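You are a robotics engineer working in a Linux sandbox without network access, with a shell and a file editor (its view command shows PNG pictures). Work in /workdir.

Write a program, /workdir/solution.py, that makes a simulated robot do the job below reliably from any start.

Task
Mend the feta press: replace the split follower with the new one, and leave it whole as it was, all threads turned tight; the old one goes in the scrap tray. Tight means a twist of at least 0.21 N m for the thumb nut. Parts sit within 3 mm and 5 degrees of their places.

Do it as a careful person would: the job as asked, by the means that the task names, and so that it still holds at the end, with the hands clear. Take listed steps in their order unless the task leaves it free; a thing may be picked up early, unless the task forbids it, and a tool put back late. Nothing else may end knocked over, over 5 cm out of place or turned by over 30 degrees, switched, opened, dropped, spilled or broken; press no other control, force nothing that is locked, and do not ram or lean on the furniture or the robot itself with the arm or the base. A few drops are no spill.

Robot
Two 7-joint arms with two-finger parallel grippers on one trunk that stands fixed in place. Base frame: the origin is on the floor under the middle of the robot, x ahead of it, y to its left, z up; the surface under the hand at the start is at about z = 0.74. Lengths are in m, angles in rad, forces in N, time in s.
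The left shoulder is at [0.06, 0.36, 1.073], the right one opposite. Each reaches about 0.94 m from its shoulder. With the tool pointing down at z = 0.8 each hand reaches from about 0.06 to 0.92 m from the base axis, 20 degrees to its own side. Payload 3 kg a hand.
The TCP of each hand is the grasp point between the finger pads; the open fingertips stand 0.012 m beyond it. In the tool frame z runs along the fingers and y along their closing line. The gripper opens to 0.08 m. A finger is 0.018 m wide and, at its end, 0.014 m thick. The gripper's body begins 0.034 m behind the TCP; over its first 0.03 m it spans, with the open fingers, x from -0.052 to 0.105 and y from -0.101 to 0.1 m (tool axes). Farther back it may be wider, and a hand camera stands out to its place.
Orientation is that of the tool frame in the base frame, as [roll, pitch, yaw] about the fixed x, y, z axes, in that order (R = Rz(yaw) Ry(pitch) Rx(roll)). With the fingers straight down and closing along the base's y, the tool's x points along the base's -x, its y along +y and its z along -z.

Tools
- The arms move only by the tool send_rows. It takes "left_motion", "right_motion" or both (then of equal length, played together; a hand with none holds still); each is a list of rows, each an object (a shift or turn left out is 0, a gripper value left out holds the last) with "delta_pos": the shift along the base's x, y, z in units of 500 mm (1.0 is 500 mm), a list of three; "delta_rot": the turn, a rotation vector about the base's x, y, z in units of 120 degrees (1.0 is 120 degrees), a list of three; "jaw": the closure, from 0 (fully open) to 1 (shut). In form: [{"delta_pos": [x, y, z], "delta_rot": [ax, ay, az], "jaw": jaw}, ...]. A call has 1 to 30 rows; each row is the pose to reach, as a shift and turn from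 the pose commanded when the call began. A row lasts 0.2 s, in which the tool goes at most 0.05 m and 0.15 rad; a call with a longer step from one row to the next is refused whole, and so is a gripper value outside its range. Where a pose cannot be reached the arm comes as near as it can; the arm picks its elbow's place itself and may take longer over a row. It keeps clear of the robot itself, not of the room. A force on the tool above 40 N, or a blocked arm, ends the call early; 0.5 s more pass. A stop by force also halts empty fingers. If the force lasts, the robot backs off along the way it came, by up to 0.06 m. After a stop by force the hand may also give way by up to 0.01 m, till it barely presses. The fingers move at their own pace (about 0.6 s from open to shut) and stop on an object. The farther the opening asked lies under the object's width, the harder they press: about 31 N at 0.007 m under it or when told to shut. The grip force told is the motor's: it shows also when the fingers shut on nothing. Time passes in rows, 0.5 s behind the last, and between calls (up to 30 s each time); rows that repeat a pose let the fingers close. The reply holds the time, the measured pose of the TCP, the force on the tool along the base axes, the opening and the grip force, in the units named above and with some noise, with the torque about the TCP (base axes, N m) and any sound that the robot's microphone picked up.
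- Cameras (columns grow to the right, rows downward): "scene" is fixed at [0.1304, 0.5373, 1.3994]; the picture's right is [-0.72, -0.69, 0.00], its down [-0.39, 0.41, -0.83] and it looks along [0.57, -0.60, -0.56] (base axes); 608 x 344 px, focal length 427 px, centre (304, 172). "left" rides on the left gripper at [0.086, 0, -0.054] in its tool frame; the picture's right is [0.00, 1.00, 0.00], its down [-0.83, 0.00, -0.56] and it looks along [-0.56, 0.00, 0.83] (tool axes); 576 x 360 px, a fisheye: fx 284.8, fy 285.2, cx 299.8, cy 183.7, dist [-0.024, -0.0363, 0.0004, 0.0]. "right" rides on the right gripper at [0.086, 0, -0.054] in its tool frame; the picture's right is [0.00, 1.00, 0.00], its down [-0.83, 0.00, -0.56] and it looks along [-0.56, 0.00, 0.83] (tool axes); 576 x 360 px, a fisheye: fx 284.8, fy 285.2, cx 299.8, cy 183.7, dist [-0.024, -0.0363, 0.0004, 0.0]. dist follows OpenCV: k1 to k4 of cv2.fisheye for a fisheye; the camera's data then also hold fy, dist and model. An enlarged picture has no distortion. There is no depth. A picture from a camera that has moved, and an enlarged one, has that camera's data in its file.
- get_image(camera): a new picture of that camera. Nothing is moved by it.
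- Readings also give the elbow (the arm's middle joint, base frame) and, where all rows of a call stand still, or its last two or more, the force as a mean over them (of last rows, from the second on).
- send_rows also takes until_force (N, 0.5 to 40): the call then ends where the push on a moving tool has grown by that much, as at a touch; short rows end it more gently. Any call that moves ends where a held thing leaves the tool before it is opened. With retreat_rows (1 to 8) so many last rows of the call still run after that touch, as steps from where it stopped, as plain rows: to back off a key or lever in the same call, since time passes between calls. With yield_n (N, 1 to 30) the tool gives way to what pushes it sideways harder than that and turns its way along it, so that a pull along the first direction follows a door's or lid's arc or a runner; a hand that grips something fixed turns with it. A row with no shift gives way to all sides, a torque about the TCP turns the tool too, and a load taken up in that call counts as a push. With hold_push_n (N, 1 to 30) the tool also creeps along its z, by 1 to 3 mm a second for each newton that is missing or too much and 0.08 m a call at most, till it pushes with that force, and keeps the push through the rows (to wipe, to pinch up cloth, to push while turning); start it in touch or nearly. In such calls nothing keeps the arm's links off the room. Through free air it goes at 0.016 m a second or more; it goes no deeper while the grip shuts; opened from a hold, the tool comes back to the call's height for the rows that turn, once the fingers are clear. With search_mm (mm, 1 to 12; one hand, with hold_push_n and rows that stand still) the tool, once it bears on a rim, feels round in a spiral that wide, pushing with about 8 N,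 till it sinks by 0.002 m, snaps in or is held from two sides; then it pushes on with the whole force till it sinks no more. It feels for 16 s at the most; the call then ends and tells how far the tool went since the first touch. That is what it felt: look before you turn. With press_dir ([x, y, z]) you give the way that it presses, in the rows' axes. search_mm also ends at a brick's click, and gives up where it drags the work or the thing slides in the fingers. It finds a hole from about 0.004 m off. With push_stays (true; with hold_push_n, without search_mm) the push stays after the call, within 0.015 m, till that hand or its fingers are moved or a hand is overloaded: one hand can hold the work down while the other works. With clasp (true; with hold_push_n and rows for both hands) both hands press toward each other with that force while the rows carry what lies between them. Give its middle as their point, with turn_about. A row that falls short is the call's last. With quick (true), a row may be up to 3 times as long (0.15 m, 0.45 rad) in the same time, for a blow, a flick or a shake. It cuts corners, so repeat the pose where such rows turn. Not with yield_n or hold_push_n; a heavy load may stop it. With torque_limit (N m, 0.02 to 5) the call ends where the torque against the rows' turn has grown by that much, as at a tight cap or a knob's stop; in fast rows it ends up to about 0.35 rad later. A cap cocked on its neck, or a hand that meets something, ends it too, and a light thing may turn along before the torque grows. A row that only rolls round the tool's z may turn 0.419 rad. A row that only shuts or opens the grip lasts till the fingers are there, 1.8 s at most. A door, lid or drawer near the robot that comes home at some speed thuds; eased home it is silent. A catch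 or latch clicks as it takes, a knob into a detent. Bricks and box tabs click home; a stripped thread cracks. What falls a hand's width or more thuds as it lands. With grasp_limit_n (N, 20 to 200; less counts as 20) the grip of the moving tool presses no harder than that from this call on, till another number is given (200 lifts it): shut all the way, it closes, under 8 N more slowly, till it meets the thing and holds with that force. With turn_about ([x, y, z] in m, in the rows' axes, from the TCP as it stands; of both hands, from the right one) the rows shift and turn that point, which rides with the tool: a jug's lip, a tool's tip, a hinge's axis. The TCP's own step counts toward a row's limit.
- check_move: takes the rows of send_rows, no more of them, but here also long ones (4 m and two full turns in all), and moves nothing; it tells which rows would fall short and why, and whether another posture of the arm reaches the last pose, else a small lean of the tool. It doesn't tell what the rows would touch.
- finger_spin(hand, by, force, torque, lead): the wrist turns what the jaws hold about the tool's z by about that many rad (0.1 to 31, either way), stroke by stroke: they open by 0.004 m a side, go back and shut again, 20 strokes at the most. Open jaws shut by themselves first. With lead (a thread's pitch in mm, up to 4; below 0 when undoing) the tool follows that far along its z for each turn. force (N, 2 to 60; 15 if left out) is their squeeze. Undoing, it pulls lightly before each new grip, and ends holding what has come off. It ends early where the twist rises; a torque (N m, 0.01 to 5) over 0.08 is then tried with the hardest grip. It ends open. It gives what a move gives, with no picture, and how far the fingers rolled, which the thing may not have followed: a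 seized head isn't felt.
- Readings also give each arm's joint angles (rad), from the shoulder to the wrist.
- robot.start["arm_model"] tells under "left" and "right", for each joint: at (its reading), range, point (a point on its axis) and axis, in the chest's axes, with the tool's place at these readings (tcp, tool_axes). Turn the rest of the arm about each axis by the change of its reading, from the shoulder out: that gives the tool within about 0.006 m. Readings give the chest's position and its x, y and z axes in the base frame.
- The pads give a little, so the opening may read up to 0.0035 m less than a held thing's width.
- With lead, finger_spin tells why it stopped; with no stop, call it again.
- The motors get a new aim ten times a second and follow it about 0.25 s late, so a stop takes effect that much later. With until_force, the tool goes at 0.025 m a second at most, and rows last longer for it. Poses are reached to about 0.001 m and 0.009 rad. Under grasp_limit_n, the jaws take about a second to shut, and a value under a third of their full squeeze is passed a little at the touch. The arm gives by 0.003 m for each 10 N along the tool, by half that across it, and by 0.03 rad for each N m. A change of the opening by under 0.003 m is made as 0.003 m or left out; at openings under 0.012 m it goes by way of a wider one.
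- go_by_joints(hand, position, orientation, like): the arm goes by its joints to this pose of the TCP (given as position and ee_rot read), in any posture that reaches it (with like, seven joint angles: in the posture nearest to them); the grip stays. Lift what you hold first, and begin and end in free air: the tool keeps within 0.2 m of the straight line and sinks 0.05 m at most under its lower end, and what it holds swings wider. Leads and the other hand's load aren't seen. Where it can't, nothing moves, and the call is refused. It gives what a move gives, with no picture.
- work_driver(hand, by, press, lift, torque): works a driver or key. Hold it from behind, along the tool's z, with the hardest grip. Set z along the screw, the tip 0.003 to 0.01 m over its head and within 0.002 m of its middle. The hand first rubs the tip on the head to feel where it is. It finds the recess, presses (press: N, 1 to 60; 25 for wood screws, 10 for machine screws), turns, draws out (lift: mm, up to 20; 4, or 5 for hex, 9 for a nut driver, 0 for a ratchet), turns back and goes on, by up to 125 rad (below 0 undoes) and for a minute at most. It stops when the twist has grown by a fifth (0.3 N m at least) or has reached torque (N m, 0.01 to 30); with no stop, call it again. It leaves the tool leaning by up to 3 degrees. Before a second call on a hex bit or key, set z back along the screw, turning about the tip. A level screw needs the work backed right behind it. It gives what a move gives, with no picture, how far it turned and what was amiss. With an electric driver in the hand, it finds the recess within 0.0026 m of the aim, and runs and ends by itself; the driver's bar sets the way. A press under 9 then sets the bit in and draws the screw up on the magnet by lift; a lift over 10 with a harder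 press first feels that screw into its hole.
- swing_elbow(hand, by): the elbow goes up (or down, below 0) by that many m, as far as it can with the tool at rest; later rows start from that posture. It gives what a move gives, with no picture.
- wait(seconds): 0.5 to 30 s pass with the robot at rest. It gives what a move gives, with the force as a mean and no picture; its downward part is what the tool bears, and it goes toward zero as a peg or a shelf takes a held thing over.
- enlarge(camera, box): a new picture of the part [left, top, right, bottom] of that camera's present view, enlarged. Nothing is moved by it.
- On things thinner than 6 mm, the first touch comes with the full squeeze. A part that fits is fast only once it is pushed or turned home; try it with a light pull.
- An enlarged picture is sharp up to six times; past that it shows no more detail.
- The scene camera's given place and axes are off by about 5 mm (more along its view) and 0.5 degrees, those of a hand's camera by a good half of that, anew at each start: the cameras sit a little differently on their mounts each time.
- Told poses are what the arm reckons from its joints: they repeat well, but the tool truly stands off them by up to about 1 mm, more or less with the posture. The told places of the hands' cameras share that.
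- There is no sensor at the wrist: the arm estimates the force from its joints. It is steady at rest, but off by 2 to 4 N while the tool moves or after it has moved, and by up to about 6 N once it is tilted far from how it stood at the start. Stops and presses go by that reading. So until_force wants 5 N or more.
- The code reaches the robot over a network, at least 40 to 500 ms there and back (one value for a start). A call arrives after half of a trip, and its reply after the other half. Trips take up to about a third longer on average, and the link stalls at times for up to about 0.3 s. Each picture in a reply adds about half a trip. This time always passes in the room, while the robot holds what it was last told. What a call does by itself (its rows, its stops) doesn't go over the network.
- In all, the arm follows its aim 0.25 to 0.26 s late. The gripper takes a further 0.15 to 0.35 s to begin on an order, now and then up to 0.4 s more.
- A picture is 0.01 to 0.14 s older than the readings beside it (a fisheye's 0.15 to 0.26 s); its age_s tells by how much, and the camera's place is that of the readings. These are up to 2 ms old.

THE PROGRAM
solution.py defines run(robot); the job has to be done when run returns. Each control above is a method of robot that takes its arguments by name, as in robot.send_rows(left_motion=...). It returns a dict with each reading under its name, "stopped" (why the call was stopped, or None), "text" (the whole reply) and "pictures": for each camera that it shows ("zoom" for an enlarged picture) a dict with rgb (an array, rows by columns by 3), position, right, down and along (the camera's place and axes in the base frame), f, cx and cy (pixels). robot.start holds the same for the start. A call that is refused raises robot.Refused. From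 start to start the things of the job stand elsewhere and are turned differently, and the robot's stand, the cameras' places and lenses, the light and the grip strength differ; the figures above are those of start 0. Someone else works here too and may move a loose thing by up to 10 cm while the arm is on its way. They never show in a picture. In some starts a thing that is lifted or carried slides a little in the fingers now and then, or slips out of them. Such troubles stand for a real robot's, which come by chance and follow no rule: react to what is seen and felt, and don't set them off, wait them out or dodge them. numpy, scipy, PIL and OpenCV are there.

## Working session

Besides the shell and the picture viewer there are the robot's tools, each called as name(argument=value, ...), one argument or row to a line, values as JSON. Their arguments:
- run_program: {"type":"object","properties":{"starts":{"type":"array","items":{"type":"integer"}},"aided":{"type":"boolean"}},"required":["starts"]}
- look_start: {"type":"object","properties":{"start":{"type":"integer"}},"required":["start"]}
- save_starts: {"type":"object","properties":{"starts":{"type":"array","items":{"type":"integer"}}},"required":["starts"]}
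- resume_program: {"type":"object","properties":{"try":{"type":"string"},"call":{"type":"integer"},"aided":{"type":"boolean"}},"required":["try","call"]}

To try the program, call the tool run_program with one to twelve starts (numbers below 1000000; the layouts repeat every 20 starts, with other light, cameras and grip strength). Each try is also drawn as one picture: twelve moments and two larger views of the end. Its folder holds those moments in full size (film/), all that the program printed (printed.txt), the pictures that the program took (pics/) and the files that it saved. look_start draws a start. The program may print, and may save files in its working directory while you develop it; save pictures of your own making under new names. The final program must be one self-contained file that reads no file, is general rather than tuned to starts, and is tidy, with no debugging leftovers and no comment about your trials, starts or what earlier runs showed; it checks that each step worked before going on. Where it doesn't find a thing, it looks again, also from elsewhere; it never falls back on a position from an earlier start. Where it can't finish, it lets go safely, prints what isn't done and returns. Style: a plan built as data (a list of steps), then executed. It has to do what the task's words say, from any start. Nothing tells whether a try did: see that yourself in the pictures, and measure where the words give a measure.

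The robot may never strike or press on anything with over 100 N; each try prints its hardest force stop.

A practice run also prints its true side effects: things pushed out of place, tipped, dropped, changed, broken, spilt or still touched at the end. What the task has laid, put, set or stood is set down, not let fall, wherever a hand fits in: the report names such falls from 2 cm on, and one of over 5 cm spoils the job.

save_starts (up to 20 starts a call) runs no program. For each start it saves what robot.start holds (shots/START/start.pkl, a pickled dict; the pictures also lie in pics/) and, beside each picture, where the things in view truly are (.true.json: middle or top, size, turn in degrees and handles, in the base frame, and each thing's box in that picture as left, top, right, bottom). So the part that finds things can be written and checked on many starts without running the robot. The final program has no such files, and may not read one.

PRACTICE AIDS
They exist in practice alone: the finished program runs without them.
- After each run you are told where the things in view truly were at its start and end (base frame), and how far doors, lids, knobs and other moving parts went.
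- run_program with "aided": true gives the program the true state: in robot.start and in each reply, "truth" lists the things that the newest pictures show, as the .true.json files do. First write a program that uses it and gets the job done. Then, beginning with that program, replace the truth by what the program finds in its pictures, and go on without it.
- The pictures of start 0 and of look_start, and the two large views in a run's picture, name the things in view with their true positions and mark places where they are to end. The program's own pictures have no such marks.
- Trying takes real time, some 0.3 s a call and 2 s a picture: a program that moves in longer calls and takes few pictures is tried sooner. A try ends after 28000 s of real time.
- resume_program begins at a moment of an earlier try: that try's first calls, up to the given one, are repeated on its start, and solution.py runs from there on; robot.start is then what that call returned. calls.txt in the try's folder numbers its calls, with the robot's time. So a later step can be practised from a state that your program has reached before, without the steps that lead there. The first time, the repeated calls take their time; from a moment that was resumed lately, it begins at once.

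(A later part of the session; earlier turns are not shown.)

run_program(
  starts=[122,123,124,125,126,127,128,129,130,131,132,133],
  aided=true,
)

```text
start 122: the program ran to its end; ended at 1625 s after 1076 calls; force stops 0; side effects: none; picture: runs/019_start122/film.png
truly, at the start (base frame, m): press base middle [0.689, 0.029, 0.828], turned -95.0 degrees; cheese hoop middle [0.689, 0.029, 0.799], turned -95.0 degrees; new follower middle [0.678, -0.211, 0.794], turned 14.0 degrees; crossbar middle [0.689, 0.029, 0.867], turned -95.0 degrees; nylon spacer middle [0.695, 0.104, 0.885], turned -95.0 degrees; nylon spacer middle [0.683, -0.046, 0.885], turned -95.0 degrees; thumb nut middle [0.695, 0.104, 0.903], turned -95.0 degrees; thumb nut middle [0.683, -0.046, 0.903], turned -95.0 degrees; split follower middle [0.689, 0.029, 0.814], turned -95.0 degrees; feta scrap top [0.709, 0.235, 0.753], turned -88.0 degrees; scrap tray middle [0.709, 0.235, 0.761], turned -88.0 degrees; press board middle [0.677, -0.022, 0.744], turned -88.0 degrees
truly, at the end (base frame, m): press base middle [0.693, 0.026, 0.828], turned -96.0 degrees; cheese hoop middle [0.692, 0.024, 0.799], turned -96.0 degrees; new follower middle [0.693, 0.025, 0.814], turned -38.0 degrees; crossbar middle [0.693, 0.025, 0.867], turned -96.0 degrees; nylon spacer middle [0.7, 0.1, 0.885], turned -110.0 degrees; nylon spacer middle [0.685, -0.049, 0.885], turned -83.0 degrees; thumb nut middle [0.701, 0.1, 0.903], turned -14.0 degrees; thumb nut middle [0.685, -0.049, 0.903], turned 17.0 degrees; split follower middle [0.708, 0.235, 0.798], turned -142.0 degrees; feta scrap top [0.709, 0.234, 0.753], turned -88.0 degrees; red t-shirt middle [0.768, -0.516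, 0.772], its own corners (two of the hem, then the upper outer ends) [[0.689, -0.52, 0.741], [0.761, -0.512, 0.741], [0.817, -0.614, 0.741], [0.713, -0.439, 0.741]], the middle of its top edge [0.852, -0.538, 0.745], 20% lying open
DROP right spacer [682.0, -48.0, 959.0]
Trouble: the right spacer has slipped from the right hand
DROP left spacer [700.0, 100.0, 924.0]
Trouble: the left spacer has slipped from the left hand
DROP crossbar [662.0, 25.0, 961.0]
Trouble: the crossbar has slipped from the left hand
DROP split follower [689.0, 27.0, 959.0]
Trouble: the split follower has slipped from the left hand
DROP new follower [680.0, -211.0, 879.0]
Trouble: the new follower has slipped from the right hand
nudge [-1.2, -0.1] [-1.2, -1.4]
DROP crossbar [479.0, 21.0, 864.0]
Trouble: the crossbar has slipped from the left hand
DROP left nut [553.0, 206.0, 957.0]
Trouble: the left nut has slipped from the left hand
wring 0.03
wring 0.01
wring 0.16
wring 0.42
wring 0.41
wring 0.40
wring 0.57
The press has its new follower and is tight again; the split one is in the scrap tray.

start 123: the program ran to its end; ended at 811 s after 454 calls; force stops 0; side effects: none; picture: runs/019_start123/film.png
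truly, at the start (base frame, m): press base middle [0.651, 0.048, 0.828], turned -100.0 degrees; cheese hoop middle [0.651, 0.048, 0.799], turned -100.0 degrees; new follower middle [0.633, -0.145, 0.794], turned 31.0 degrees; crossbar middle [0.651, 0.048, 0.867], turned -100.0 degrees; nylon spacer middle [0.664, 0.122, 0.885], turned -100.0 degrees; nylon spacer middle [0.638, -0.026, 0.885], turned -100.0 degrees; thumb nut middle [0.664, 0.122, 0.903], turned -100.0 degrees; thumb nut middle [0.638, -0.026, 0.903], turned -100.0 degrees; split follower middle [0.651, 0.048, 0.814], turned -100.0 degrees; feta scrap top [0.648, 0.3, 0.753], turned -86.0 degrees; press board middle [0.624, 0.043, 0.744], turned -86.0 degrees; scrap tray middle [0.648, 0.3, 0.761], turned -86.0 degrees
truly, at the end (base frame, m): press base middle [0.647, 0.048, 0.828], turned -103.0 degrees; cheese hoop middle [0.646, 0.047, 0.799], turned -103.0 degrees; new follower middle [0.633, -0.145, 0.794], turned 31.0 degrees; crossbar middle [0.647, 0.048, 0.867], turned -103.0 degrees; nylon spacer middle [0.664, 0.121, 0.885], turned -88.0 degrees; nylon spacer middle [0.579, -0.052, 0.759], turned 4.0 degrees; thumb nut middle [0.43, 0.284, 0.748], turned 129.0 degrees; thumb nut middle [0.445, -0.198, 0.748], turned 112.0 degrees; split follower middle [0.647, 0.048, 0.814], turned -103.0 degrees; feta scrap top [0.648, 0.3, 0.753], turned -86.0 degrees; scrap tray middle [0.648, 0.3, 0.761], turned -86.0 degrees; red t-shirt middle [0.718, -0.465, 0.772], its own corners (two of the hem, then the upper outer ends) [[0.639, -0.47, 0.741], [0.711, -0.461, 0.741], [0.768, -0.564, 0.741], [0.663, -0.389, 0.741]], the middle of its top edge [0.802, -0.488, 0.745], 20% lying open
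DROP left nut [664.0, 125.0, 956.0]
Trouble: the left nut has slipped from the left hand
DROP right spacer [597.0, -43.0, 959.0]
Trouble: the right spacer has slipped from the right hand
Trouble: the right hand was stopped: the hand fell short of its aim
Trouble: the right hand was stopped: the hand fell short of its aim
Trouble: the right hand was stopped: the hand fell short of its aim
Trouble: the right hand was stopped: the hand fell short of its aim
Trouble: the right hand was stopped: the hand fell short of its aim
Trouble: the right hand was stopped: the hand fell short of its aim
Trouble: the right hand was stopped: the hand fell short of its aim
Trouble: the right hand was stopped: the hand fell short of its aim
Not done: take off the right spacer; take off the left spacer; take off the crossbar; put the split follower in the scrap tray; put the new follower in the hoop; centre the follower and the hoop on the base; put the crossbar back; put the left spacer back; put the right spacer back; screw on the right thumb nut; screw on the left thumb nut; tighten the left thumb nut; tighten the right thumb nut; take the hands away.

start 124: the program ran to its end; ended at 1190 s after 892 calls; force stops 0; side effects: none; picture: runs/019_start124/film.png
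truly, at the start (base frame, m): press base middle [0.623, 0.015, 0.828], turned -74.0 degrees; cheese hoop middle [0.623, 0.015, 0.799], turned -74.0 degrees; new follower middle [0.642, -0.184, 0.794], turned -40.0 degrees; crossbar middle [0.623, 0.015, 0.867], turned -74.0 degrees; nylon spacer middle [0.603, 0.088, 0.885], turned -74.0 degrees; nylon spacer middle [0.643, -0.057, 0.885], turned -74.0 degrees; thumb nut middle [0.603, 0.088, 0.903], turned -74.0 degrees; thumb nut middle [0.643, -0.057, 0.903], turned -74.0 degrees; split follower middle [0.623, 0.015, 0.814], turned -74.0 degrees; feta scrap top [0.68, 0.228, 0.753], turned -90.0 degrees; red t-shirt middle [0.718, -0.515, 0.772], its own corners (two of the hem, then the upper outer ends) [[0.639, -0.52, 0.741], [0.711, -0.511, 0.741], [0.768, -0.614, 0.741], [0.663, -0.439, 0.741]], the middle of its top edge [0.802, -0.538, 0.745], 20% lying open; scrap tray middle [0.68, 0.228, 0.761], turned -90.0 degrees; press board middle [0.638, -0.027, 0.744], turned -90.0 degrees
truly, at the end (base frame, m): press base middle [0.624, 0.016, 0.828], turned -76.0 degrees; cheese hoop middle [0.624, 0.016, 0.799], turned -76.0 degrees; new follower middle [0.624, 0.017, 0.814], turned -69.0 degrees; crossbar middle [0.624, 0.016, 0.867], turned -76.0 degrees; nylon spacer middle [0.606, 0.089, 0.884], turned -65.0 degrees; nylon spacer middle [0.641, -0.057, 0.885], turned -58.0 degrees; thumb nut middle [0.606, 0.089, 0.902], turned -65.0 degrees; thumb nut middle [0.641, -0.057, 0.903], turned 88.0 degrees; split follower middle [0.679, 0.229, 0.798], turned -43.0 degrees; feta scrap top [0.68, 0.228, 0.753], turned -90.0 degrees; red t-shirt middle [0.718, -0.515, 0.772], its own corners (two of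 the hem, then the upper outer ends) [[0.639, -0.52, 0.741], [0.711, -0.511, 0.741], [0.768, -0.614, 0.741], [0.663, -0.439, 0.741]], the middle of its top edge [0.802, -0.538, 0.745], 20% lying open
DROP right nut [641.0, -58.0, 954.0]
Trouble: the right nut has slipped from the right hand
DROP right spacer [642.0, -58.0, 950.0]
Trouble: the right spacer has slipped from the right hand
DROP split follower [624.0, 14.0, 905.0]
Trouble: the split follower has slipped from the left hand
wring 0.10
wring 0.05
wring 0.08
wring 0.50
wring 0.48
wring 0.38
wring 0.43
The press has its new follower and is tight again; the split one is in the scrap tray.

start 125: the program ran to its end; ended at 942 s after 453 calls; force stops 0; side effects: none; picture: runs/019_start125/film.png
truly, at the start (base frame, m): press base middle [0.58, -0.038, 0.828], turned -73.0 degrees; cheese hoop middle [0.58, -0.038, 0.799], turned -73.0 degrees; new follower middle [0.572, -0.277, 0.794], turned 63.0 degrees; crossbar middle [0.58, -0.038, 0.867], turned -73.0 degrees; nylon spacer middle [0.558, 0.034, 0.885], turned -73.0 degrees; nylon spacer middle [0.601, -0.11, 0.885], turned -73.0 degrees; thumb nut middle [0.558, 0.034, 0.903], turned -73.0 degrees; thumb nut middle [0.601, -0.11, 0.903], turned -73.0 degrees; split follower middle [0.58, -0.038, 0.814], turned -73.0 degrees; feta scrap top [0.628, 0.169, 0.753], turned -89.0 degrees; press board middle [0.595, -0.086, 0.744], turned -89.0 degrees; press leaflet middle [0.85, -0.056, 0.873], turned -91.0 degrees; scrap tray middle [0.628, 0.169, 0.761], turned -89.0 degrees
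truly, at the end (base frame, m): press base middle [0.579, -0.039, 0.828], turned -74.0 degrees; cheese hoop middle [0.579, -0.039, 0.799], turned -74.0 degrees; new follower middle [0.572, -0.277, 0.794], turned 63.0 degrees; crossbar middle [0.484, -0.071, 0.765], turned -74.0 degrees; nylon spacer middle [0.402, 0.111, 0.75], turned -61.0 degrees; nylon spacer middle [0.423, -0.207, 0.75], turned -67.0 degrees; thumb nut middle [0.392, 0.191, 0.748], turned 21.0 degrees; thumb nut middle [0.423, -0.288, 0.748], turned -149.0 degrees; split follower middle [0.579, -0.039, 0.814], turned -74.0 degrees; feta scrap top [0.628, 0.169, 0.753], turned -89.0 degrees; red t-shirt middle [0.668, -0.566, 0.772], its own corners (two of the hem, then the upper outer ends) [[0.589, -0.57, 0.741], [0.661, -0.562, 0.741], [0.717, -0.664, 0.741], [0.613, -0.489, 0.741]], the middle of its top edge [0.752, -0.588, 0.745], 20% lying open
DROP left nut [534.0, 57.0, 957.0]
Trouble: the left nut has slipped from the left hand
DROP right spacer [601.0, -111.0, 938.0]
Trouble: the right spacer has slipped from the right hand
DROP crossbar [573.0, -39.0, 959.0]
Trouble: the crossbar has slipped from the right hand
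Trouble: the crossbar was not found
Trouble: the crossbar was not found
Trouble: given up
Trouble: given up
Trouble: given up
Trouble: given up
Trouble: given up
Trouble: given up
Not done: take off the crossbar; put the split follower in the scrap tray; put the new follower in the hoop; centre the follower and the hoop on the base; put the crossbar back; put the left spacer back; put the right spacer back; screw on the right thumb nut; screw on the left thumb nut; tighten the left thumb nut; tighten the right thumb nut; take the hands away.

start 126: the program ran to its end; ended at 709 s after 298 calls; force stops 0; side effects: none; picture: runs/019_start126/film.png
truly, at the start (base frame, m): press base middle [0.607, 0.071, 0.828], turned -92.0 degrees; cheese hoop middle [0.607, 0.071, 0.799], turned -92.0 degrees; new follower middle [0.546, -0.175, 0.794], turned -69.0 degrees; crossbar middle [0.607, 0.071, 0.867], turned -92.0 degrees; nylon spacer middle [0.61, 0.146, 0.885], turned -92.0 degrees; nylon spacer middle [0.604, -0.004, 0.885], turned -92.0 degrees; thumb nut middle [0.61, 0.146, 0.903], turned -92.0 degrees; thumb nut middle [0.604, -0.004, 0.903], turned -92.0 degrees; split follower middle [0.607, 0.071, 0.814], turned -92.0 degrees; feta scrap top [0.631, 0.261, 0.753], turned -89.0 degrees; scrap tray middle [0.631, 0.261, 0.761], turned -89.0 degrees; press board middle [0.597, 0.005, 0.744], turned -89.0 degrees; press leaflet middle [0.852, 0.015, 0.873], turned -90.0 degrees
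truly, at the end (base frame, m): press base middle [0.608, 0.072, 0.828], turned -93.0 degrees; cheese hoop middle [0.608, 0.072, 0.799], turned -93.0 degrees; new follower middle [0.546, -0.175, 0.794], turned -69.0 degrees; crossbar middle [0.607, 0.073, 0.867], turned -92.0 degrees; nylon spacer middle [0.611, 0.147, 0.885], turned -78.0 degrees; nylon spacer middle [0.604, -0.003, 0.885], turned -93.0 degrees; thumb nut middle [0.575, 0.176, 0.777], turned 114.0 degrees; thumb nut middle [0.604, -0.003, 0.903], turned -93.0 degrees; split follower middle [0.608, 0.072, 0.814], turned -93.0 degrees; feta scrap top [0.631, 0.261, 0.753], turned -89.0 degrees; red t-shirt middle [0.668, -0.515, 0.772], its own corners (two of the hem, then the upper outer ends) [[0.589, -0.52, 0.741], [0.661, -0.511, 0.741], [0.718, -0.614, 0.741], [0.613, -0.439, 0.741]], the middle of its top edge [0.752, -0.538, 0.745], 20% lying open; scrap tray middle [0.631, 0.261, 0.761], turned -89.0 degrees
DROP left nut [574.0, 176.0, 956.0]
Trouble: the left nut has slipped from the left hand
Trouble: the left nut was not found
Trouble: the left nut was not found
Trouble: given up
Trouble: given up
Trouble: given up
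Trouble: given up
Trouble: given up
Trouble: given up
Not done: unscrew the left thumb nut; unscrew the right thumb nut; take off the right spacer; take off the left spacer; take off the crossbar; put the split follower in the scrap tray; put the new follower in the hoop; centre the follower and the hoop on the base; put the crossbar back; put the left spacer back; put the right spacer back; screw on the right thumb nut; screw on the left thumb nut; tighten the left thumb nut; tighten the right thumb nut; take the hands away.

start 127: the program ran to its end; ended at 1293 s after 586 calls; force stops 0; side effects: none; picture: runs/019_start127/film.png
truly, at the start (base frame, m): press base middle [0.604, -0.049, 0.828], turned -70.0 degrees; cheese hoop middle [0.604, -0.049, 0.799], turned -70.0 degrees; new follower middle [0.56, -0.232, 0.794], turned 1.0 degrees; crossbar middle [0.604, -0.049, 0.867], turned -70.0 degrees; nylon spacer middle [0.578, 0.021, 0.885], turned -70.0 degrees; nylon spacer middle [0.629, -0.12, 0.885], turned -70.0 degrees; thumb nut middle [0.578, 0.021, 0.903], turned -70.0 degrees; thumb nut middle [0.629, -0.12, 0.903], turned -70.0 degrees; split follower middle [0.604, -0.049, 0.814], turned -70.0 degrees; feta scrap top [0.635, 0.218, 0.753], turned -89.0 degrees; scrap tray middle [0.635, 0.218, 0.761], turned -89.0 degrees; press leaflet middle [0.859, 0.026, 0.873], turned -88.0 degrees; press board middle [0.599, -0.037, 0.744], turned -89.0 degrees
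truly, at the end (base frame, m): press base middle [0.603, -0.051, 0.828], turned -71.0 degrees; cheese hoop middle [0.602, -0.051, 0.799], turned -76.0 degrees; new follower middle [0.56, -0.232, 0.794], turned 1.0 degrees; crossbar middle [0.603, -0.051, 0.868], turned -70.0 degrees; nylon spacer middle [0.578, 0.02, 0.893], turned -46.0 degrees; nylon spacer middle [0.628, -0.121, 0.88], turned -69.0 degrees; thumb nut middle [0.406, 0.191, 0.748], turned 22.0 degrees; thumb nut middle [0.597, -0.144, 0.777], turned 126.0 degrees; split follower middle [0.603, -0.05, 0.814], turned -71.0 degrees; feta scrap top [0.635, 0.218, 0.753], turned -89.0 degrees; red t-shirt middle [0.668, -0.515, 0.772], its own corners (two of the hem, then the upper outer ends) [[0.589, -0.52, 0.741], [0.661, -0.511, 0.741], [0.718, -0.614, 0.741], [0.613, -0.439, 0.741]], the middle of its top edge [0.752, -0.538, 0.745], 20% lying open; scrap tray middle [0.635, 0.218, 0.761], turned -89.0 degrees
DROP left nut [564.0, 36.0, 957.0]
Trouble: the left nut has slipped from the left hand
Trouble: the left nut is not yet seen to stand upright
Trouble: the left nut is not yet seen to stand upright
DROP right nut [600.0, -143.0, 957.0]
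Trouble: the right nut has slipped from the right hand
Trouble: the right hand was stopped: the hand fell short of its aim
Trouble: the right hand was stopped: the hand fell short of its aim
Trouble: the right hand was stopped: the hand fell short of its aim
Trouble: the right hand was stopped: the hand fell short of its aim
Trouble: the right hand was stopped: the hand fell short of its aim
Trouble: the fingers did not get round the right nut
Trouble: the fingers did not get round the right nut
Trouble: the right hand was stopped: the hand fell short of its aim
Not done: unscrew the right thumb nut; take off the right spacer; take off the left spacer; take off the crossbar; put the split follower in the scrap tray; put the new follower in the hoop; centre the follower and the hoop on the base; put the crossbar back; put the left spacer back; put the right spacer back; screw on the right thumb nut; screw on the left thumb nut; tighten the left thumb nut; tighten the right thumb nut; take the hands away.

start 128: the program ran to its end; ended at 1712 s after 1004 calls; force stops 0; side effects: feta split was dropped, not set down; feta follower was dropped, not set down; feta nut was dropped, not set down; picture: runs/019_start128/film.png
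truly, at the start (base frame, m): press base middle [0.604, -0.053, 0.828], turned -86.0 degrees; cheese hoop middle [0.604, -0.053, 0.799], turned -86.0 degrees; new follower middle [0.577, -0.258, 0.794], turned -172.0 degrees; crossbar middle [0.604, -0.053, 0.867], turned -86.0 degrees; nylon spacer middle [0.598, 0.022, 0.885], turned -86.0 degrees; nylon spacer middle [0.61, -0.128, 0.885], turned -86.0 degrees; thumb nut middle [0.598, 0.022, 0.903], turned -86.0 degrees; thumb nut middle [0.61, -0.128, 0.903], turned -86.0 degrees; split follower middle [0.604, -0.053, 0.814], turned -86.0 degrees; feta scrap top [0.617, 0.236, 0.753], turned -87.0 degrees; scrap tray middle [0.617, 0.236, 0.761], turned -87.0 degrees; press board middle [0.589, -0.021, 0.744], turned -87.0 degrees
truly, at the end (base frame, m): press base middle [0.604, -0.053, 0.828], turned -87.0 degrees; cheese hoop middle [0.604, -0.053, 0.799], turned -87.0 degrees; new follower middle [0.603, -0.053, 0.814], turned -121.0 degrees; crossbar middle [0.604, -0.052, 0.867], turned -87.0 degrees; nylon spacer middle [0.6, 0.022, 0.885], turned -70.0 degrees; nylon spacer middle [0.608, -0.128, 0.885], turned -86.0 degrees; thumb nut middle [0.6, 0.022, 0.903], turned 6.0 degrees; thumb nut middle [0.607, -0.128, 0.903], turned 172.0 degrees; split follower middle [0.614, 0.236, 0.798], turned -140.0 degrees; feta scrap top [0.617, 0.236, 0.753], turned -87.0 degrees; red t-shirt middle [0.668, -0.566, 0.772], its own corners (two of the hem, then the upper outer ends) [[0.589, -0.57, 0.741], [0.661, -0.562, 0.741], [0.717, -0.664, 0.741], [0.613, -0.489, 0.741]], the middle of its top edge [0.752, -0.588, 0.745], 20% lying open; scrap tray middle [0.617, 0.236, 0.761], turned -87.0 degrees
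DROP right nut [568.0, -160.0, 956.0]
Trouble: the right nut has slipped from the right hand
Trouble: the right nut is not yet seen to stand upright
DROP split follower [604.0, -53.0, 1021.0]
Trouble: the split follower has slipped from the left hand
DROP new follower [578.0, -260.0, 1011.0]
Trouble: the new follower has slipped from the right hand
nudge [0.6, 0.0] [0.9, 1.5]
wring -0.03
wring 0.03
wring 0.37
wring 0.53
wring 0.35
wring 0.47
The press has its new follower and is tight again; the split one is in the scrap tray.

start 129: the program ran to its end; ended at 1254 s after 897 calls; force stops 0; side effects: none; picture: runs/019_start129/film.png
truly, at the start (base frame, m): press base middle [0.62, -0.021, 0.828], turned -85.0 degrees; cheese hoop middle [0.62, -0.021, 0.799], turned -85.0 degrees; new follower middle [0.625, -0.217, 0.794], turned 161.0 degrees; crossbar middle [0.62, -0.021, 0.867], turned -85.0 degrees; nylon spacer middle [0.614, 0.054, 0.885], turned -85.0 degrees; nylon spacer middle [0.627, -0.095, 0.885], turned -85.0 degrees; thumb nut middle [0.614, 0.054, 0.903], turned -85.0 degrees; thumb nut middle [0.627, -0.095, 0.903], turned -85.0 degrees; split follower middle [0.62, -0.021, 0.814], turned -85.0 degrees; feta scrap top [0.683, 0.239, 0.753], turned -91.0 degrees; scrap tray middle [0.683, 0.239, 0.761], turned -91.0 degrees
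truly, at the end (base frame, m): press base middle [0.618, -0.021, 0.828], turned -85.0 degrees; cheese hoop middle [0.619, -0.022, 0.799], turned -85.0 degrees; new follower middle [0.619, -0.022, 0.814], turned -175.0 degrees; crossbar middle [0.618, -0.022, 0.867], turned -86.0 degrees; nylon spacer middle [0.611, 0.053, 0.884], turned -74.0 degrees; nylon spacer middle [0.623, -0.096, 0.885], turned -79.0 degrees; thumb nut middle [0.611, 0.053, 0.902], turned -92.0 degrees; thumb nut middle [0.624, -0.096, 0.903], turned 36.0 degrees; split follower middle [0.681, 0.239, 0.798], turned -137.0 degrees; feta scrap top [0.683, 0.239, 0.753], turned -91.0 degrees; red t-shirt middle [0.718, -0.566, 0.772], its own corners (two of the hem, then the upper outer ends) [[0.639, -0.57, 0.741], [0.711, -0.562, 0.741], [0.767, -0.664, 0.741], [0.663, -0.489, 0.741]], the middle of its top edge [0.802, -0.588, 0.745], 20% lying open
DROP right nut [624.0, -98.0, 944.0]
Trouble: the right nut has slipped from the right hand
DROP right spacer [626.0, -98.0, 951.0]
Trouble: the right spacer has slipped from the right hand
DROP new follower [625.0, -216.0, 994.0]
Trouble: the new follower has slipped from the right hand
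DROP right spacer [458.0, -181.0, 836.0]
Trouble: the right spacer has slipped from the right hand
wring -0.02
wring 0.02
wring 0.45
wring 0.47
wring 0.44
wring 0.53
The press has its new follower and is tight again; the split one is in the scrap tray.

start 130: the program ran to its end; ended at 1428 s after 966 calls; force stops 0; side effects: none; picture: runs/019_start130/film.png
truly, at the start (base frame, m): press base middle [0.604, -0.075, 0.828], turned -87.0 degrees; cheese hoop middle [0.604, -0.075, 0.799], turned -87.0 degrees; new follower middle [0.615, -0.262, 0.794], turned 102.0 degrees; crossbar middle [0.604, -0.075, 0.867], turned -87.0 degrees; nylon spacer middle [0.6, 0.0, 0.885], turned -87.0 degrees; nylon spacer middle [0.608, -0.15, 0.885], turned -87.0 degrees; thumb nut middle [0.6, 0.0, 0.903], turned -87.0 degrees; thumb nut middle [0.608, -0.15, 0.903], turned -87.0 degrees; split follower middle [0.604, -0.075, 0.814], turned -87.0 degrees; feta scrap top [0.629, 0.18, 0.753], turned -91.0 degrees; scrap tray middle [0.629, 0.18, 0.761], turned -91.0 degrees
truly, at the end (base frame, m): press base middle [0.6, -0.081, 0.828], turned -93.0 degrees; cheese hoop middle [0.6, -0.082, 0.799], turned -94.0 degrees; new follower middle [0.6, -0.082, 0.814], turned 177.0 degrees; crossbar middle [0.6, -0.081, 0.867], turned -93.0 degrees; nylon spacer middle [0.605, -0.006, 0.885], turned -72.0 degrees; nylon spacer middle [0.595, -0.156, 0.885], turned -53.0 degrees; thumb nut middle [0.605, -0.006, 0.903], turned -53.0 degrees; thumb nut middle [0.596, -0.155, 0.903], turned 6.0 degrees; split follower middle [0.626, 0.179, 0.798], turned -44.0 degrees; feta scrap top [0.629, 0.179, 0.753], turned -91.0 degrees; red t-shirt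 middle [0.668, -0.566, 0.772], its own corners (two of the hem, then the upper outer ends) [[0.589, -0.57, 0.741], [0.661, -0.562, 0.741], [0.717, -0.664, 0.741], [0.613, -0.489, 0.741]], the middle of its top edge [0.752, -0.588, 0.745], 20% lying open
Trouble: the left spacer has slipped from the right hand
nudge [-1.9, -1.0] [-0.3, -0.3]
nudge [-0.2, -0.4] [-1.4, -1.3]
nudge [-1.4, -1.1] [-0.8, -0.7]
Trouble: the crossbar has slipped from the right hand
Trouble: the crossbar has slipped from the right hand
wring -0.01
wring 0.04
wring 0.47
wring 0.50
wring 0.39
wring 0.52
The press has its new follower and is tight again; the split one is in the scrap tray.

start 131: the program ran to its end; ended at 2012 s after 768 calls; force stops 0; side effects: none; picture: runs/019_start131/film.png
truly, at the start (base frame, m): press base middle [0.603, -0.047, 0.828], turned -103.0 degrees; cheese hoop middle [0.603, -0.047, 0.799], turned -103.0 degrees; new follower middle [0.567, -0.235, 0.794], turned -79.0 degrees; crossbar middle [0.603, -0.047, 0.867], turned -103.0 degrees; nylon spacer middle [0.619, 0.026, 0.885], turned -103.0 degrees; nylon spacer middle [0.586, -0.121, 0.885], turned -103.0 degrees; thumb nut middle [0.619, 0.026, 0.903], turned -103.0 degrees; thumb nut middle [0.586, -0.121, 0.903], turned -103.0 degrees; split follower middle [0.603, -0.047, 0.814], turned -103.0 degrees; feta scrap top [0.621, 0.197, 0.753], turned -90.0 degrees; scrap tray middle [0.621, 0.197, 0.761], turned -90.0 degrees; press leaflet middle [0.838, -0.206, 0.873], turned -91.0 degrees
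truly, at the end (base frame, m): press base middle [0.599, -0.048, 0.828], turned -105.0 degrees; cheese hoop middle [0.6, -0.047, 0.799], turned -105.0 degrees; new follower middle [0.567, -0.236, 0.794], turned -79.0 degrees; crossbar middle [0.599, -0.049, 0.868], turned -105.0 degrees; nylon spacer middle [0.619, 0.024, 0.894], turned -79.0 degrees; nylon spacer middle [0.579, -0.121, 0.879], turned -104.0 degrees; thumb nut middle [0.405, 0.198, 0.748], turned 76.0 degrees; thumb nut middle [0.54, -0.172, 0.757], turned 62.0 degrees; split follower middle [0.599, -0.048, 0.814], turned -105.0 degrees; feta scrap top [0.621, 0.197, 0.753], turned -90.0 degrees; red t-shirt middle [0.668, -0.616, 0.772], its own corners (two of the hem, then the upper outer ends) [[0.589, -0.62, 0.741], [0.661, -0.612, 0.741], [0.717, -0.714, 0.741], [0.613, -0.539, 0.741]], the middle of its top edge [0.752, -0.638, 0.745], 20% lying open; scrap tray middle [0.621, 0.197, 0.761], turned -90.0 degrees
DROP right nut [543.0, -151.0, 957.0]
Trouble: the right nut has slipped from the right hand
Trouble: the fingers did not get round the right nut
Trouble: the right hand was stopped: the hand fell short of its aim
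Trouble: the fingers did not get round the right nut
Trouble: the fingers did not get round the right nut
Trouble: the fingers did not get round the right nut
Trouble: the fingers did not get round the right nut
Trouble: the fingers did not get round the right nut
Trouble: the fingers did not get round the right nut
Not done: unscrew the right thumb nut; take off the right spacer; take off the left spacer; take off the crossbar; put the split follower in the scrap tray; put the new follower in the hoop; centre the follower and the hoop on the base; put the crossbar back; put the left spacer back; put the right spacer back; screw on the right thumb nut; screw on the left thumb nut; tighten the left thumb nut; tighten the right thumb nut; take the hands away.

start 132: the program ran to its end; ended at 1816 s after 810 calls; force stops 0; side effects: none; picture: runs/019_start132/film.png
truly, at the start (base frame, m): press base middle [0.604, 0.161, 0.828], turned -83.0 degrees; cheese hoop middle [0.604, 0.161, 0.799], turned -83.0 degrees; new follower middle [0.659, -0.058, 0.794], turned -10.0 degrees; crossbar middle [0.604, 0.161, 0.867], turned -83.0 degrees; nylon spacer middle [0.595, 0.236, 0.885], turned -83.0 degrees; nylon spacer middle [0.613, 0.087, 0.885], turned -83.0 degrees; thumb nut middle [0.595, 0.236, 0.903], turned -83.0 degrees; thumb nut middle [0.613, 0.087, 0.903], turned -83.0 degrees; split follower middle [0.604, 0.161, 0.814], turned -83.0 degrees; feta scrap top [0.591, 0.347, 0.753], turned -85.0 degrees; press board middle [0.571, 0.09, 0.744], turned -85.0 degrees; press leaflet middle [0.847, 0.001, 0.873], turned -90.0 degrees
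truly, at the end (base frame, m): press base middle [0.606, 0.16, 0.828], turned -82.0 degrees; cheese hoop middle [0.606, 0.161, 0.799], turned -82.0 degrees; new follower middle [0.659, -0.058, 0.794], turned -10.0 degrees; crossbar middle [0.606, 0.161, 0.867], turned -82.0 degrees; nylon spacer middle [0.579, 0.24, 0.885], turned -66.0 degrees; nylon spacer middle [0.393, -0.014, 0.75], turned -80.0 degrees; thumb nut middle [0.364, 0.387, 0.748], turned 68.0 degrees; thumb nut middle [0.393, -0.094, 0.748], turned -35.0 degrees; split follower middle [0.606, 0.161, 0.814], turned -82.0 degrees; feta scrap top [0.591, 0.347, 0.753], turned -85.0 degrees; scrap tray middle [0.591, 0.347, 0.761], turned -85.0 degrees; red t-shirt middle [0.668, -0.466, 0.772], its own corners (two of the hem, then the upper outer ends) [[0.589, -0.47, 0.741], [0.661, -0.462, 0.741], [0.717, -0.564, 0.741], [0.613, -0.389, 0.741]], the middle of its top edge [0.752, -0.488, 0.745], 20% lying open
DROP left spacer [581.0, 240.0, 960.0]
Trouble: the left spacer has slipped from the left hand
Trouble: the fingers did not get round the left spacer
Trouble: the fingers did not get round the left spacer
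Trouble: the fingers did not get round the left spacer
Trouble: the fingers did not get round the left spacer
Trouble: the fingers did not get round the left spacer
Trouble: the fingers did not get round the left spacer
Trouble: the fingers did not get round the left spacer
Trouble: the fingers did not get round the left spacer
Not done: take off the left spacer; take off the crossbar; put the split follower in the scrap tray; put the new follower in the hoop; centre the follower and the hoop on the base; put the crossbar back; put the left spacer back; put the right spacer back; screw on the right thumb nut; screw on the left thumb nut; tighten the left thumb nut; tighten the right thumb nut; take the hands away.

start 133: the program ran to its end; ended at 1033 s after 783 calls; force stops 0; side effects: none; picture: runs/019_start133/film.png
truly, at the start (base frame, m): press base middle [0.575, 0.132, 0.828], turned -89.0 degrees; cheese hoop middle [0.575, 0.132, 0.799], turned -89.0 degrees; new follower middle [0.595, -0.115, 0.794], turned 36.0 degrees; crossbar middle [0.575, 0.132, 0.867], turned -89.0 degrees; nylon spacer middle [0.573, 0.207, 0.885], turned -89.0 degrees; nylon spacer middle [0.577, 0.057, 0.885], turned -89.0 degrees; thumb nut middle [0.573, 0.207, 0.903], turned -89.0 degrees; thumb nut middle [0.577, 0.057, 0.903], turned -89.0 degrees; split follower middle [0.575, 0.132, 0.814], turned -89.0 degrees; feta scrap top [0.635, 0.356, 0.753], turned -90.0 degrees; press board middle [0.594, 0.101, 0.744], turned -90.0 degrees; scrap tray middle [0.635, 0.356, 0.761], turned -90.0 degrees
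truly, at the end (base frame, m): press base middle [0.571, 0.134, 0.828], turned -87.0 degrees; cheese hoop middle [0.572, 0.133, 0.799], turned -88.0 degrees; new follower middle [0.572, 0.134, 0.814], turned -9.0 degrees; crossbar middle [0.571, 0.133, 0.867], turned -88.0 degrees; nylon spacer middle [0.569, 0.208, 0.885], turned -74.0 degrees; nylon spacer middle [0.575, 0.058, 0.885], turned -87.0 degrees; thumb nut middle [0.568, 0.209, 0.903], turned 87.0 degrees; thumb nut middle [0.575, 0.059, 0.903], turned -128.0 degrees; split follower middle [0.633, 0.354, 0.798], turned -43.0 degrees; feta scrap top [0.635, 0.356, 0.753], turned -90.0 degrees; red t-shirt middle [0.668, -0.466, 0.772], its own corners (two of the hem, then the upper outer ends) [[0.589, -0.47, 0.741], [0.661, -0.462, 0.741], [0.717, -0.564, 0.741], [0.613, -0.389, 0.741]], the middle of its top edge [0.752, -0.488, 0.745], 20% lying open; scrap tray middle [0.635, 0.356, 0.761], turned -90.0 degrees
nudge [-1.2, 0.7] [-0.7, -0.2]
wring -0.00
wring 0.09
wring 0.44
wring 0.41
wring 0.51
wring 0.57
The press has its new follower and is tight again; the split one is in the scrap tray.
```

```bash
cd /workdir; for s in 019_start128 019_start122 017_start116; do echo == $s; grep "STEP\|TROUBLE\|DROP\|HEARD" runs/$s/log.txt | cut -c1-160; done
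```

```text
== 019_start128
   0.0 STEP survey
   3.4 STEP calibrate right
  51.9 STEP calibrate left
  84.7 STEP take_off left nut
 229.6 STEP take_off right nut
 372.0 DROP right nut [568.4, -160.4, 956.5]
 372.0    HEARD ['heard: thud']
 376.0 TROUBLE Trouble('the right nut has slipped from the right hand') 
 376.0 STEP recover
 655.0 TROUBLE Trouble('the right nut is not yet seen to stand upright') 
 655.0 STEP recover
 703.9 STEP take_off right nut
 703.9 STEP take_off right spacer
 736.2 STEP take_off left spacer
 771.7 STEP take_off crossbar
 808.2 STEP scrap split follower
 835.7 DROP split follower [603.6, -52.9, 1021.0]
 835.7    HEARD ['heard: thud']
 839.8 TROUBLE Trouble('the split follower has slipped from the left hand') 
 839.8 STEP recover
 882.9 STEP scrap split follower
 919.5 STEP put_on new follower
 940.0 DROP new follower [578.1, -260.1, 1011.4]
 940.0    HEARD ['heard: thud']
 944.1 TROUBLE Trouble('the new follower has slipped from the right hand') 
 944.1 STEP recover
1000.4 STEP put_on new follower
1034.8 STEP centre new follower
1093.1 STEP put_on crossbar
1129.9 STEP put_on left spacer
1167.3 STEP put_on right spacer
1204.2 STEP run_down right nut 0.0
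1339.7 STEP run_down left nut 0.0012
1462.2 STEP tighten left nut
1646.9 STEP tighten right nut
1706.7 STEP withdraw
== 019_start122
   0.0 STEP survey
   3.4 STEP calibrate right
  48.9 STEP calibrate left
  79.2 STEP take_off left nut
 224.3 STEP take_off right nut
 378.2 STEP take_off right spacer
 397.4 DROP right spacer [682.5, -48.1, 959.0]
 401.3 TROUBLE Trouble('the right spacer has slipped from the right hand') 
 401.3 STEP recover
 430.5 STEP take_off right spacer
 430.5 STEP take_off left spacer
 453.4 DROP left spacer [700.0, 100.3, 924.5]
 457.3 TROUBLE Trouble('the left spacer has slipped from the left hand') 
 457.3 STEP recover
 486.6 STEP take_off left spacer
 486.6 STEP take_off crossbar
 507.7 DROP crossbar [662.1, 25.3, 960.8]
 507.7    HEARD ['heard: thud']
 511.7 TROUBLE Trouble('the crossbar has slipped from the left hand') 
 511.7 STEP recover
 584.3 STEP take_off crossbar
 584.3 STEP scrap split follower
 602.9 DROP split follower [689.4, 26.9, 959.1]
 602.9    HEARD ['heard: thud']
 606.5 TROUBLE Trouble('the split follower has slipped from the left hand') 
 606.5 STEP recover
 642.8 STEP scrap split follower
 671.7 STEP put_on new follower
 692.4 DROP new follower [679.9, -211.4, 878.8]
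 696.3 TROUBLE Trouble('the new follower has slipped from the right hand') 
 696.3 STEP recover
 752.5 STEP put_on new follower
 787.5 STEP centre new follower
 851.1 STEP put_on crossbar
 867.6 DROP crossbar [479.4, 21.3, 863.7]
 867.6    HEARD ['heard: thud']
 871.4 TROUBLE Trouble('the crossbar has slipped from the left hand') 
 871.4 STEP recover
 920.1 STEP put_on crossbar
 952.9 STEP put_on left spacer
 991.1 STEP put_on right spacer
1031.6 STEP run_down right nut 0.0
1160.2 STEP run_down left nut 0.0012
1181.6 DROP left nut [553.2, 205.7, 956.6]
1181.6    HEARD ['heard: thud']
1185.8 TROUBLE Trouble('the left nut has slipped from the left hand') 
1185.8 STEP recover
1237.5 STEP run_down left nut 0.0012
1340.1 STEP tighten left nut
1565.8 STEP tighten right nut
1620.0 STEP withdraw
== 017_start116
   0.0 STEP survey
   3.2 STEP calibrate right
  51.5 STEP calibrate left
  82.5 STEP take_off left nut
 203.4 DROP left nut [604.9, 38.0, 957.2]
 203.4    HEARD ['heard: thud']
 207.0 TROUBLE Trouble('the left nut has slipped from the left hand') 
 207.0 STEP recover
 268.7 STEP take_off left nut
 268.7 STEP take_off right nut
 419.4 DROP right nut [577.1, -122.8, 956.3]
 423.2 TROUBLE Trouble('the right nut has slipped from the right hand') 
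 423.2 STEP recover
 430.3 STEP take_off right nut
 463.4 STEP take_off right spacer
 490.4 STEP take_off left spacer
 515.0 DROP left spacer [614.3, 25.3, 958.8]
 518.7 TROUBLE Trouble('the left spacer has slipped from the left hand') 
 518.7 STEP recover
 620.2 TROUBLE Trouble('the left spacer is not yet seen to stand upright') 
 620.2 STEP recover
 658.4 STEP take_off left spacer
 658.4 STEP take_off crossbar
 690.2 STEP scrap split follower
 712.5 DROP split follower [599.6, -49.2, 959.6]
 712.5    HEARD ['heard: thud']
 716.3 TROUBLE Trouble('the split follower has slipped from the left hand') 
 716.3 STEP recover
 888.8 STEP scrap split follower
 923.3 STEP put_on new follower
 963.3 STEP centre new follower
 995.9 STEP put_on crossbar
1030.4 STEP put_on left spacer
1062.7 STEP put_on right spacer
1082.6 DROP right spacer [492.8, -166.4, 958.9]
1082.6    HEARD ['heard: thud']
1086.4 TROUBLE Trouble('the right spacer has slipped from the right hand') 
1086.4 STEP recover
1128.3 STEP put_on right spacer
1155.0 STEP run_down right nut 0.0
1175.0 DROP right nut [498.8, -198.3, 956.9]
1175.0    HEARD ['heard: thud']
1178.8 TROUBLE Trouble('the right nut has slipped from the right hand') 
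1178.8 STEP recover
1229.4 STEP run_down right nut 0.0
1336.4 STEP run_down left nut 0.0012
1357.0 DROP left nut [437.8, 154.5, 957.1]
1357.0    HEARD ['heard: thud']
1360.8 TROUBLE Trouble('the left nut has slipped from the left hand') 
1360.8 STEP recover
1420.4 TROUBLE Trouble('the left nut is not yet seen to stand upright') 
1420.4 STEP recover
1475.2 TROUBLE Trouble('the left nut is not yet seen to stand upright') 
1475.2 STEP recover
1521.1 STEP run_down left nut 0.0012
1617.3 STEP tighten left nut
1845.8 STEP tighten right nut
1915.0 STEP withdraw
```

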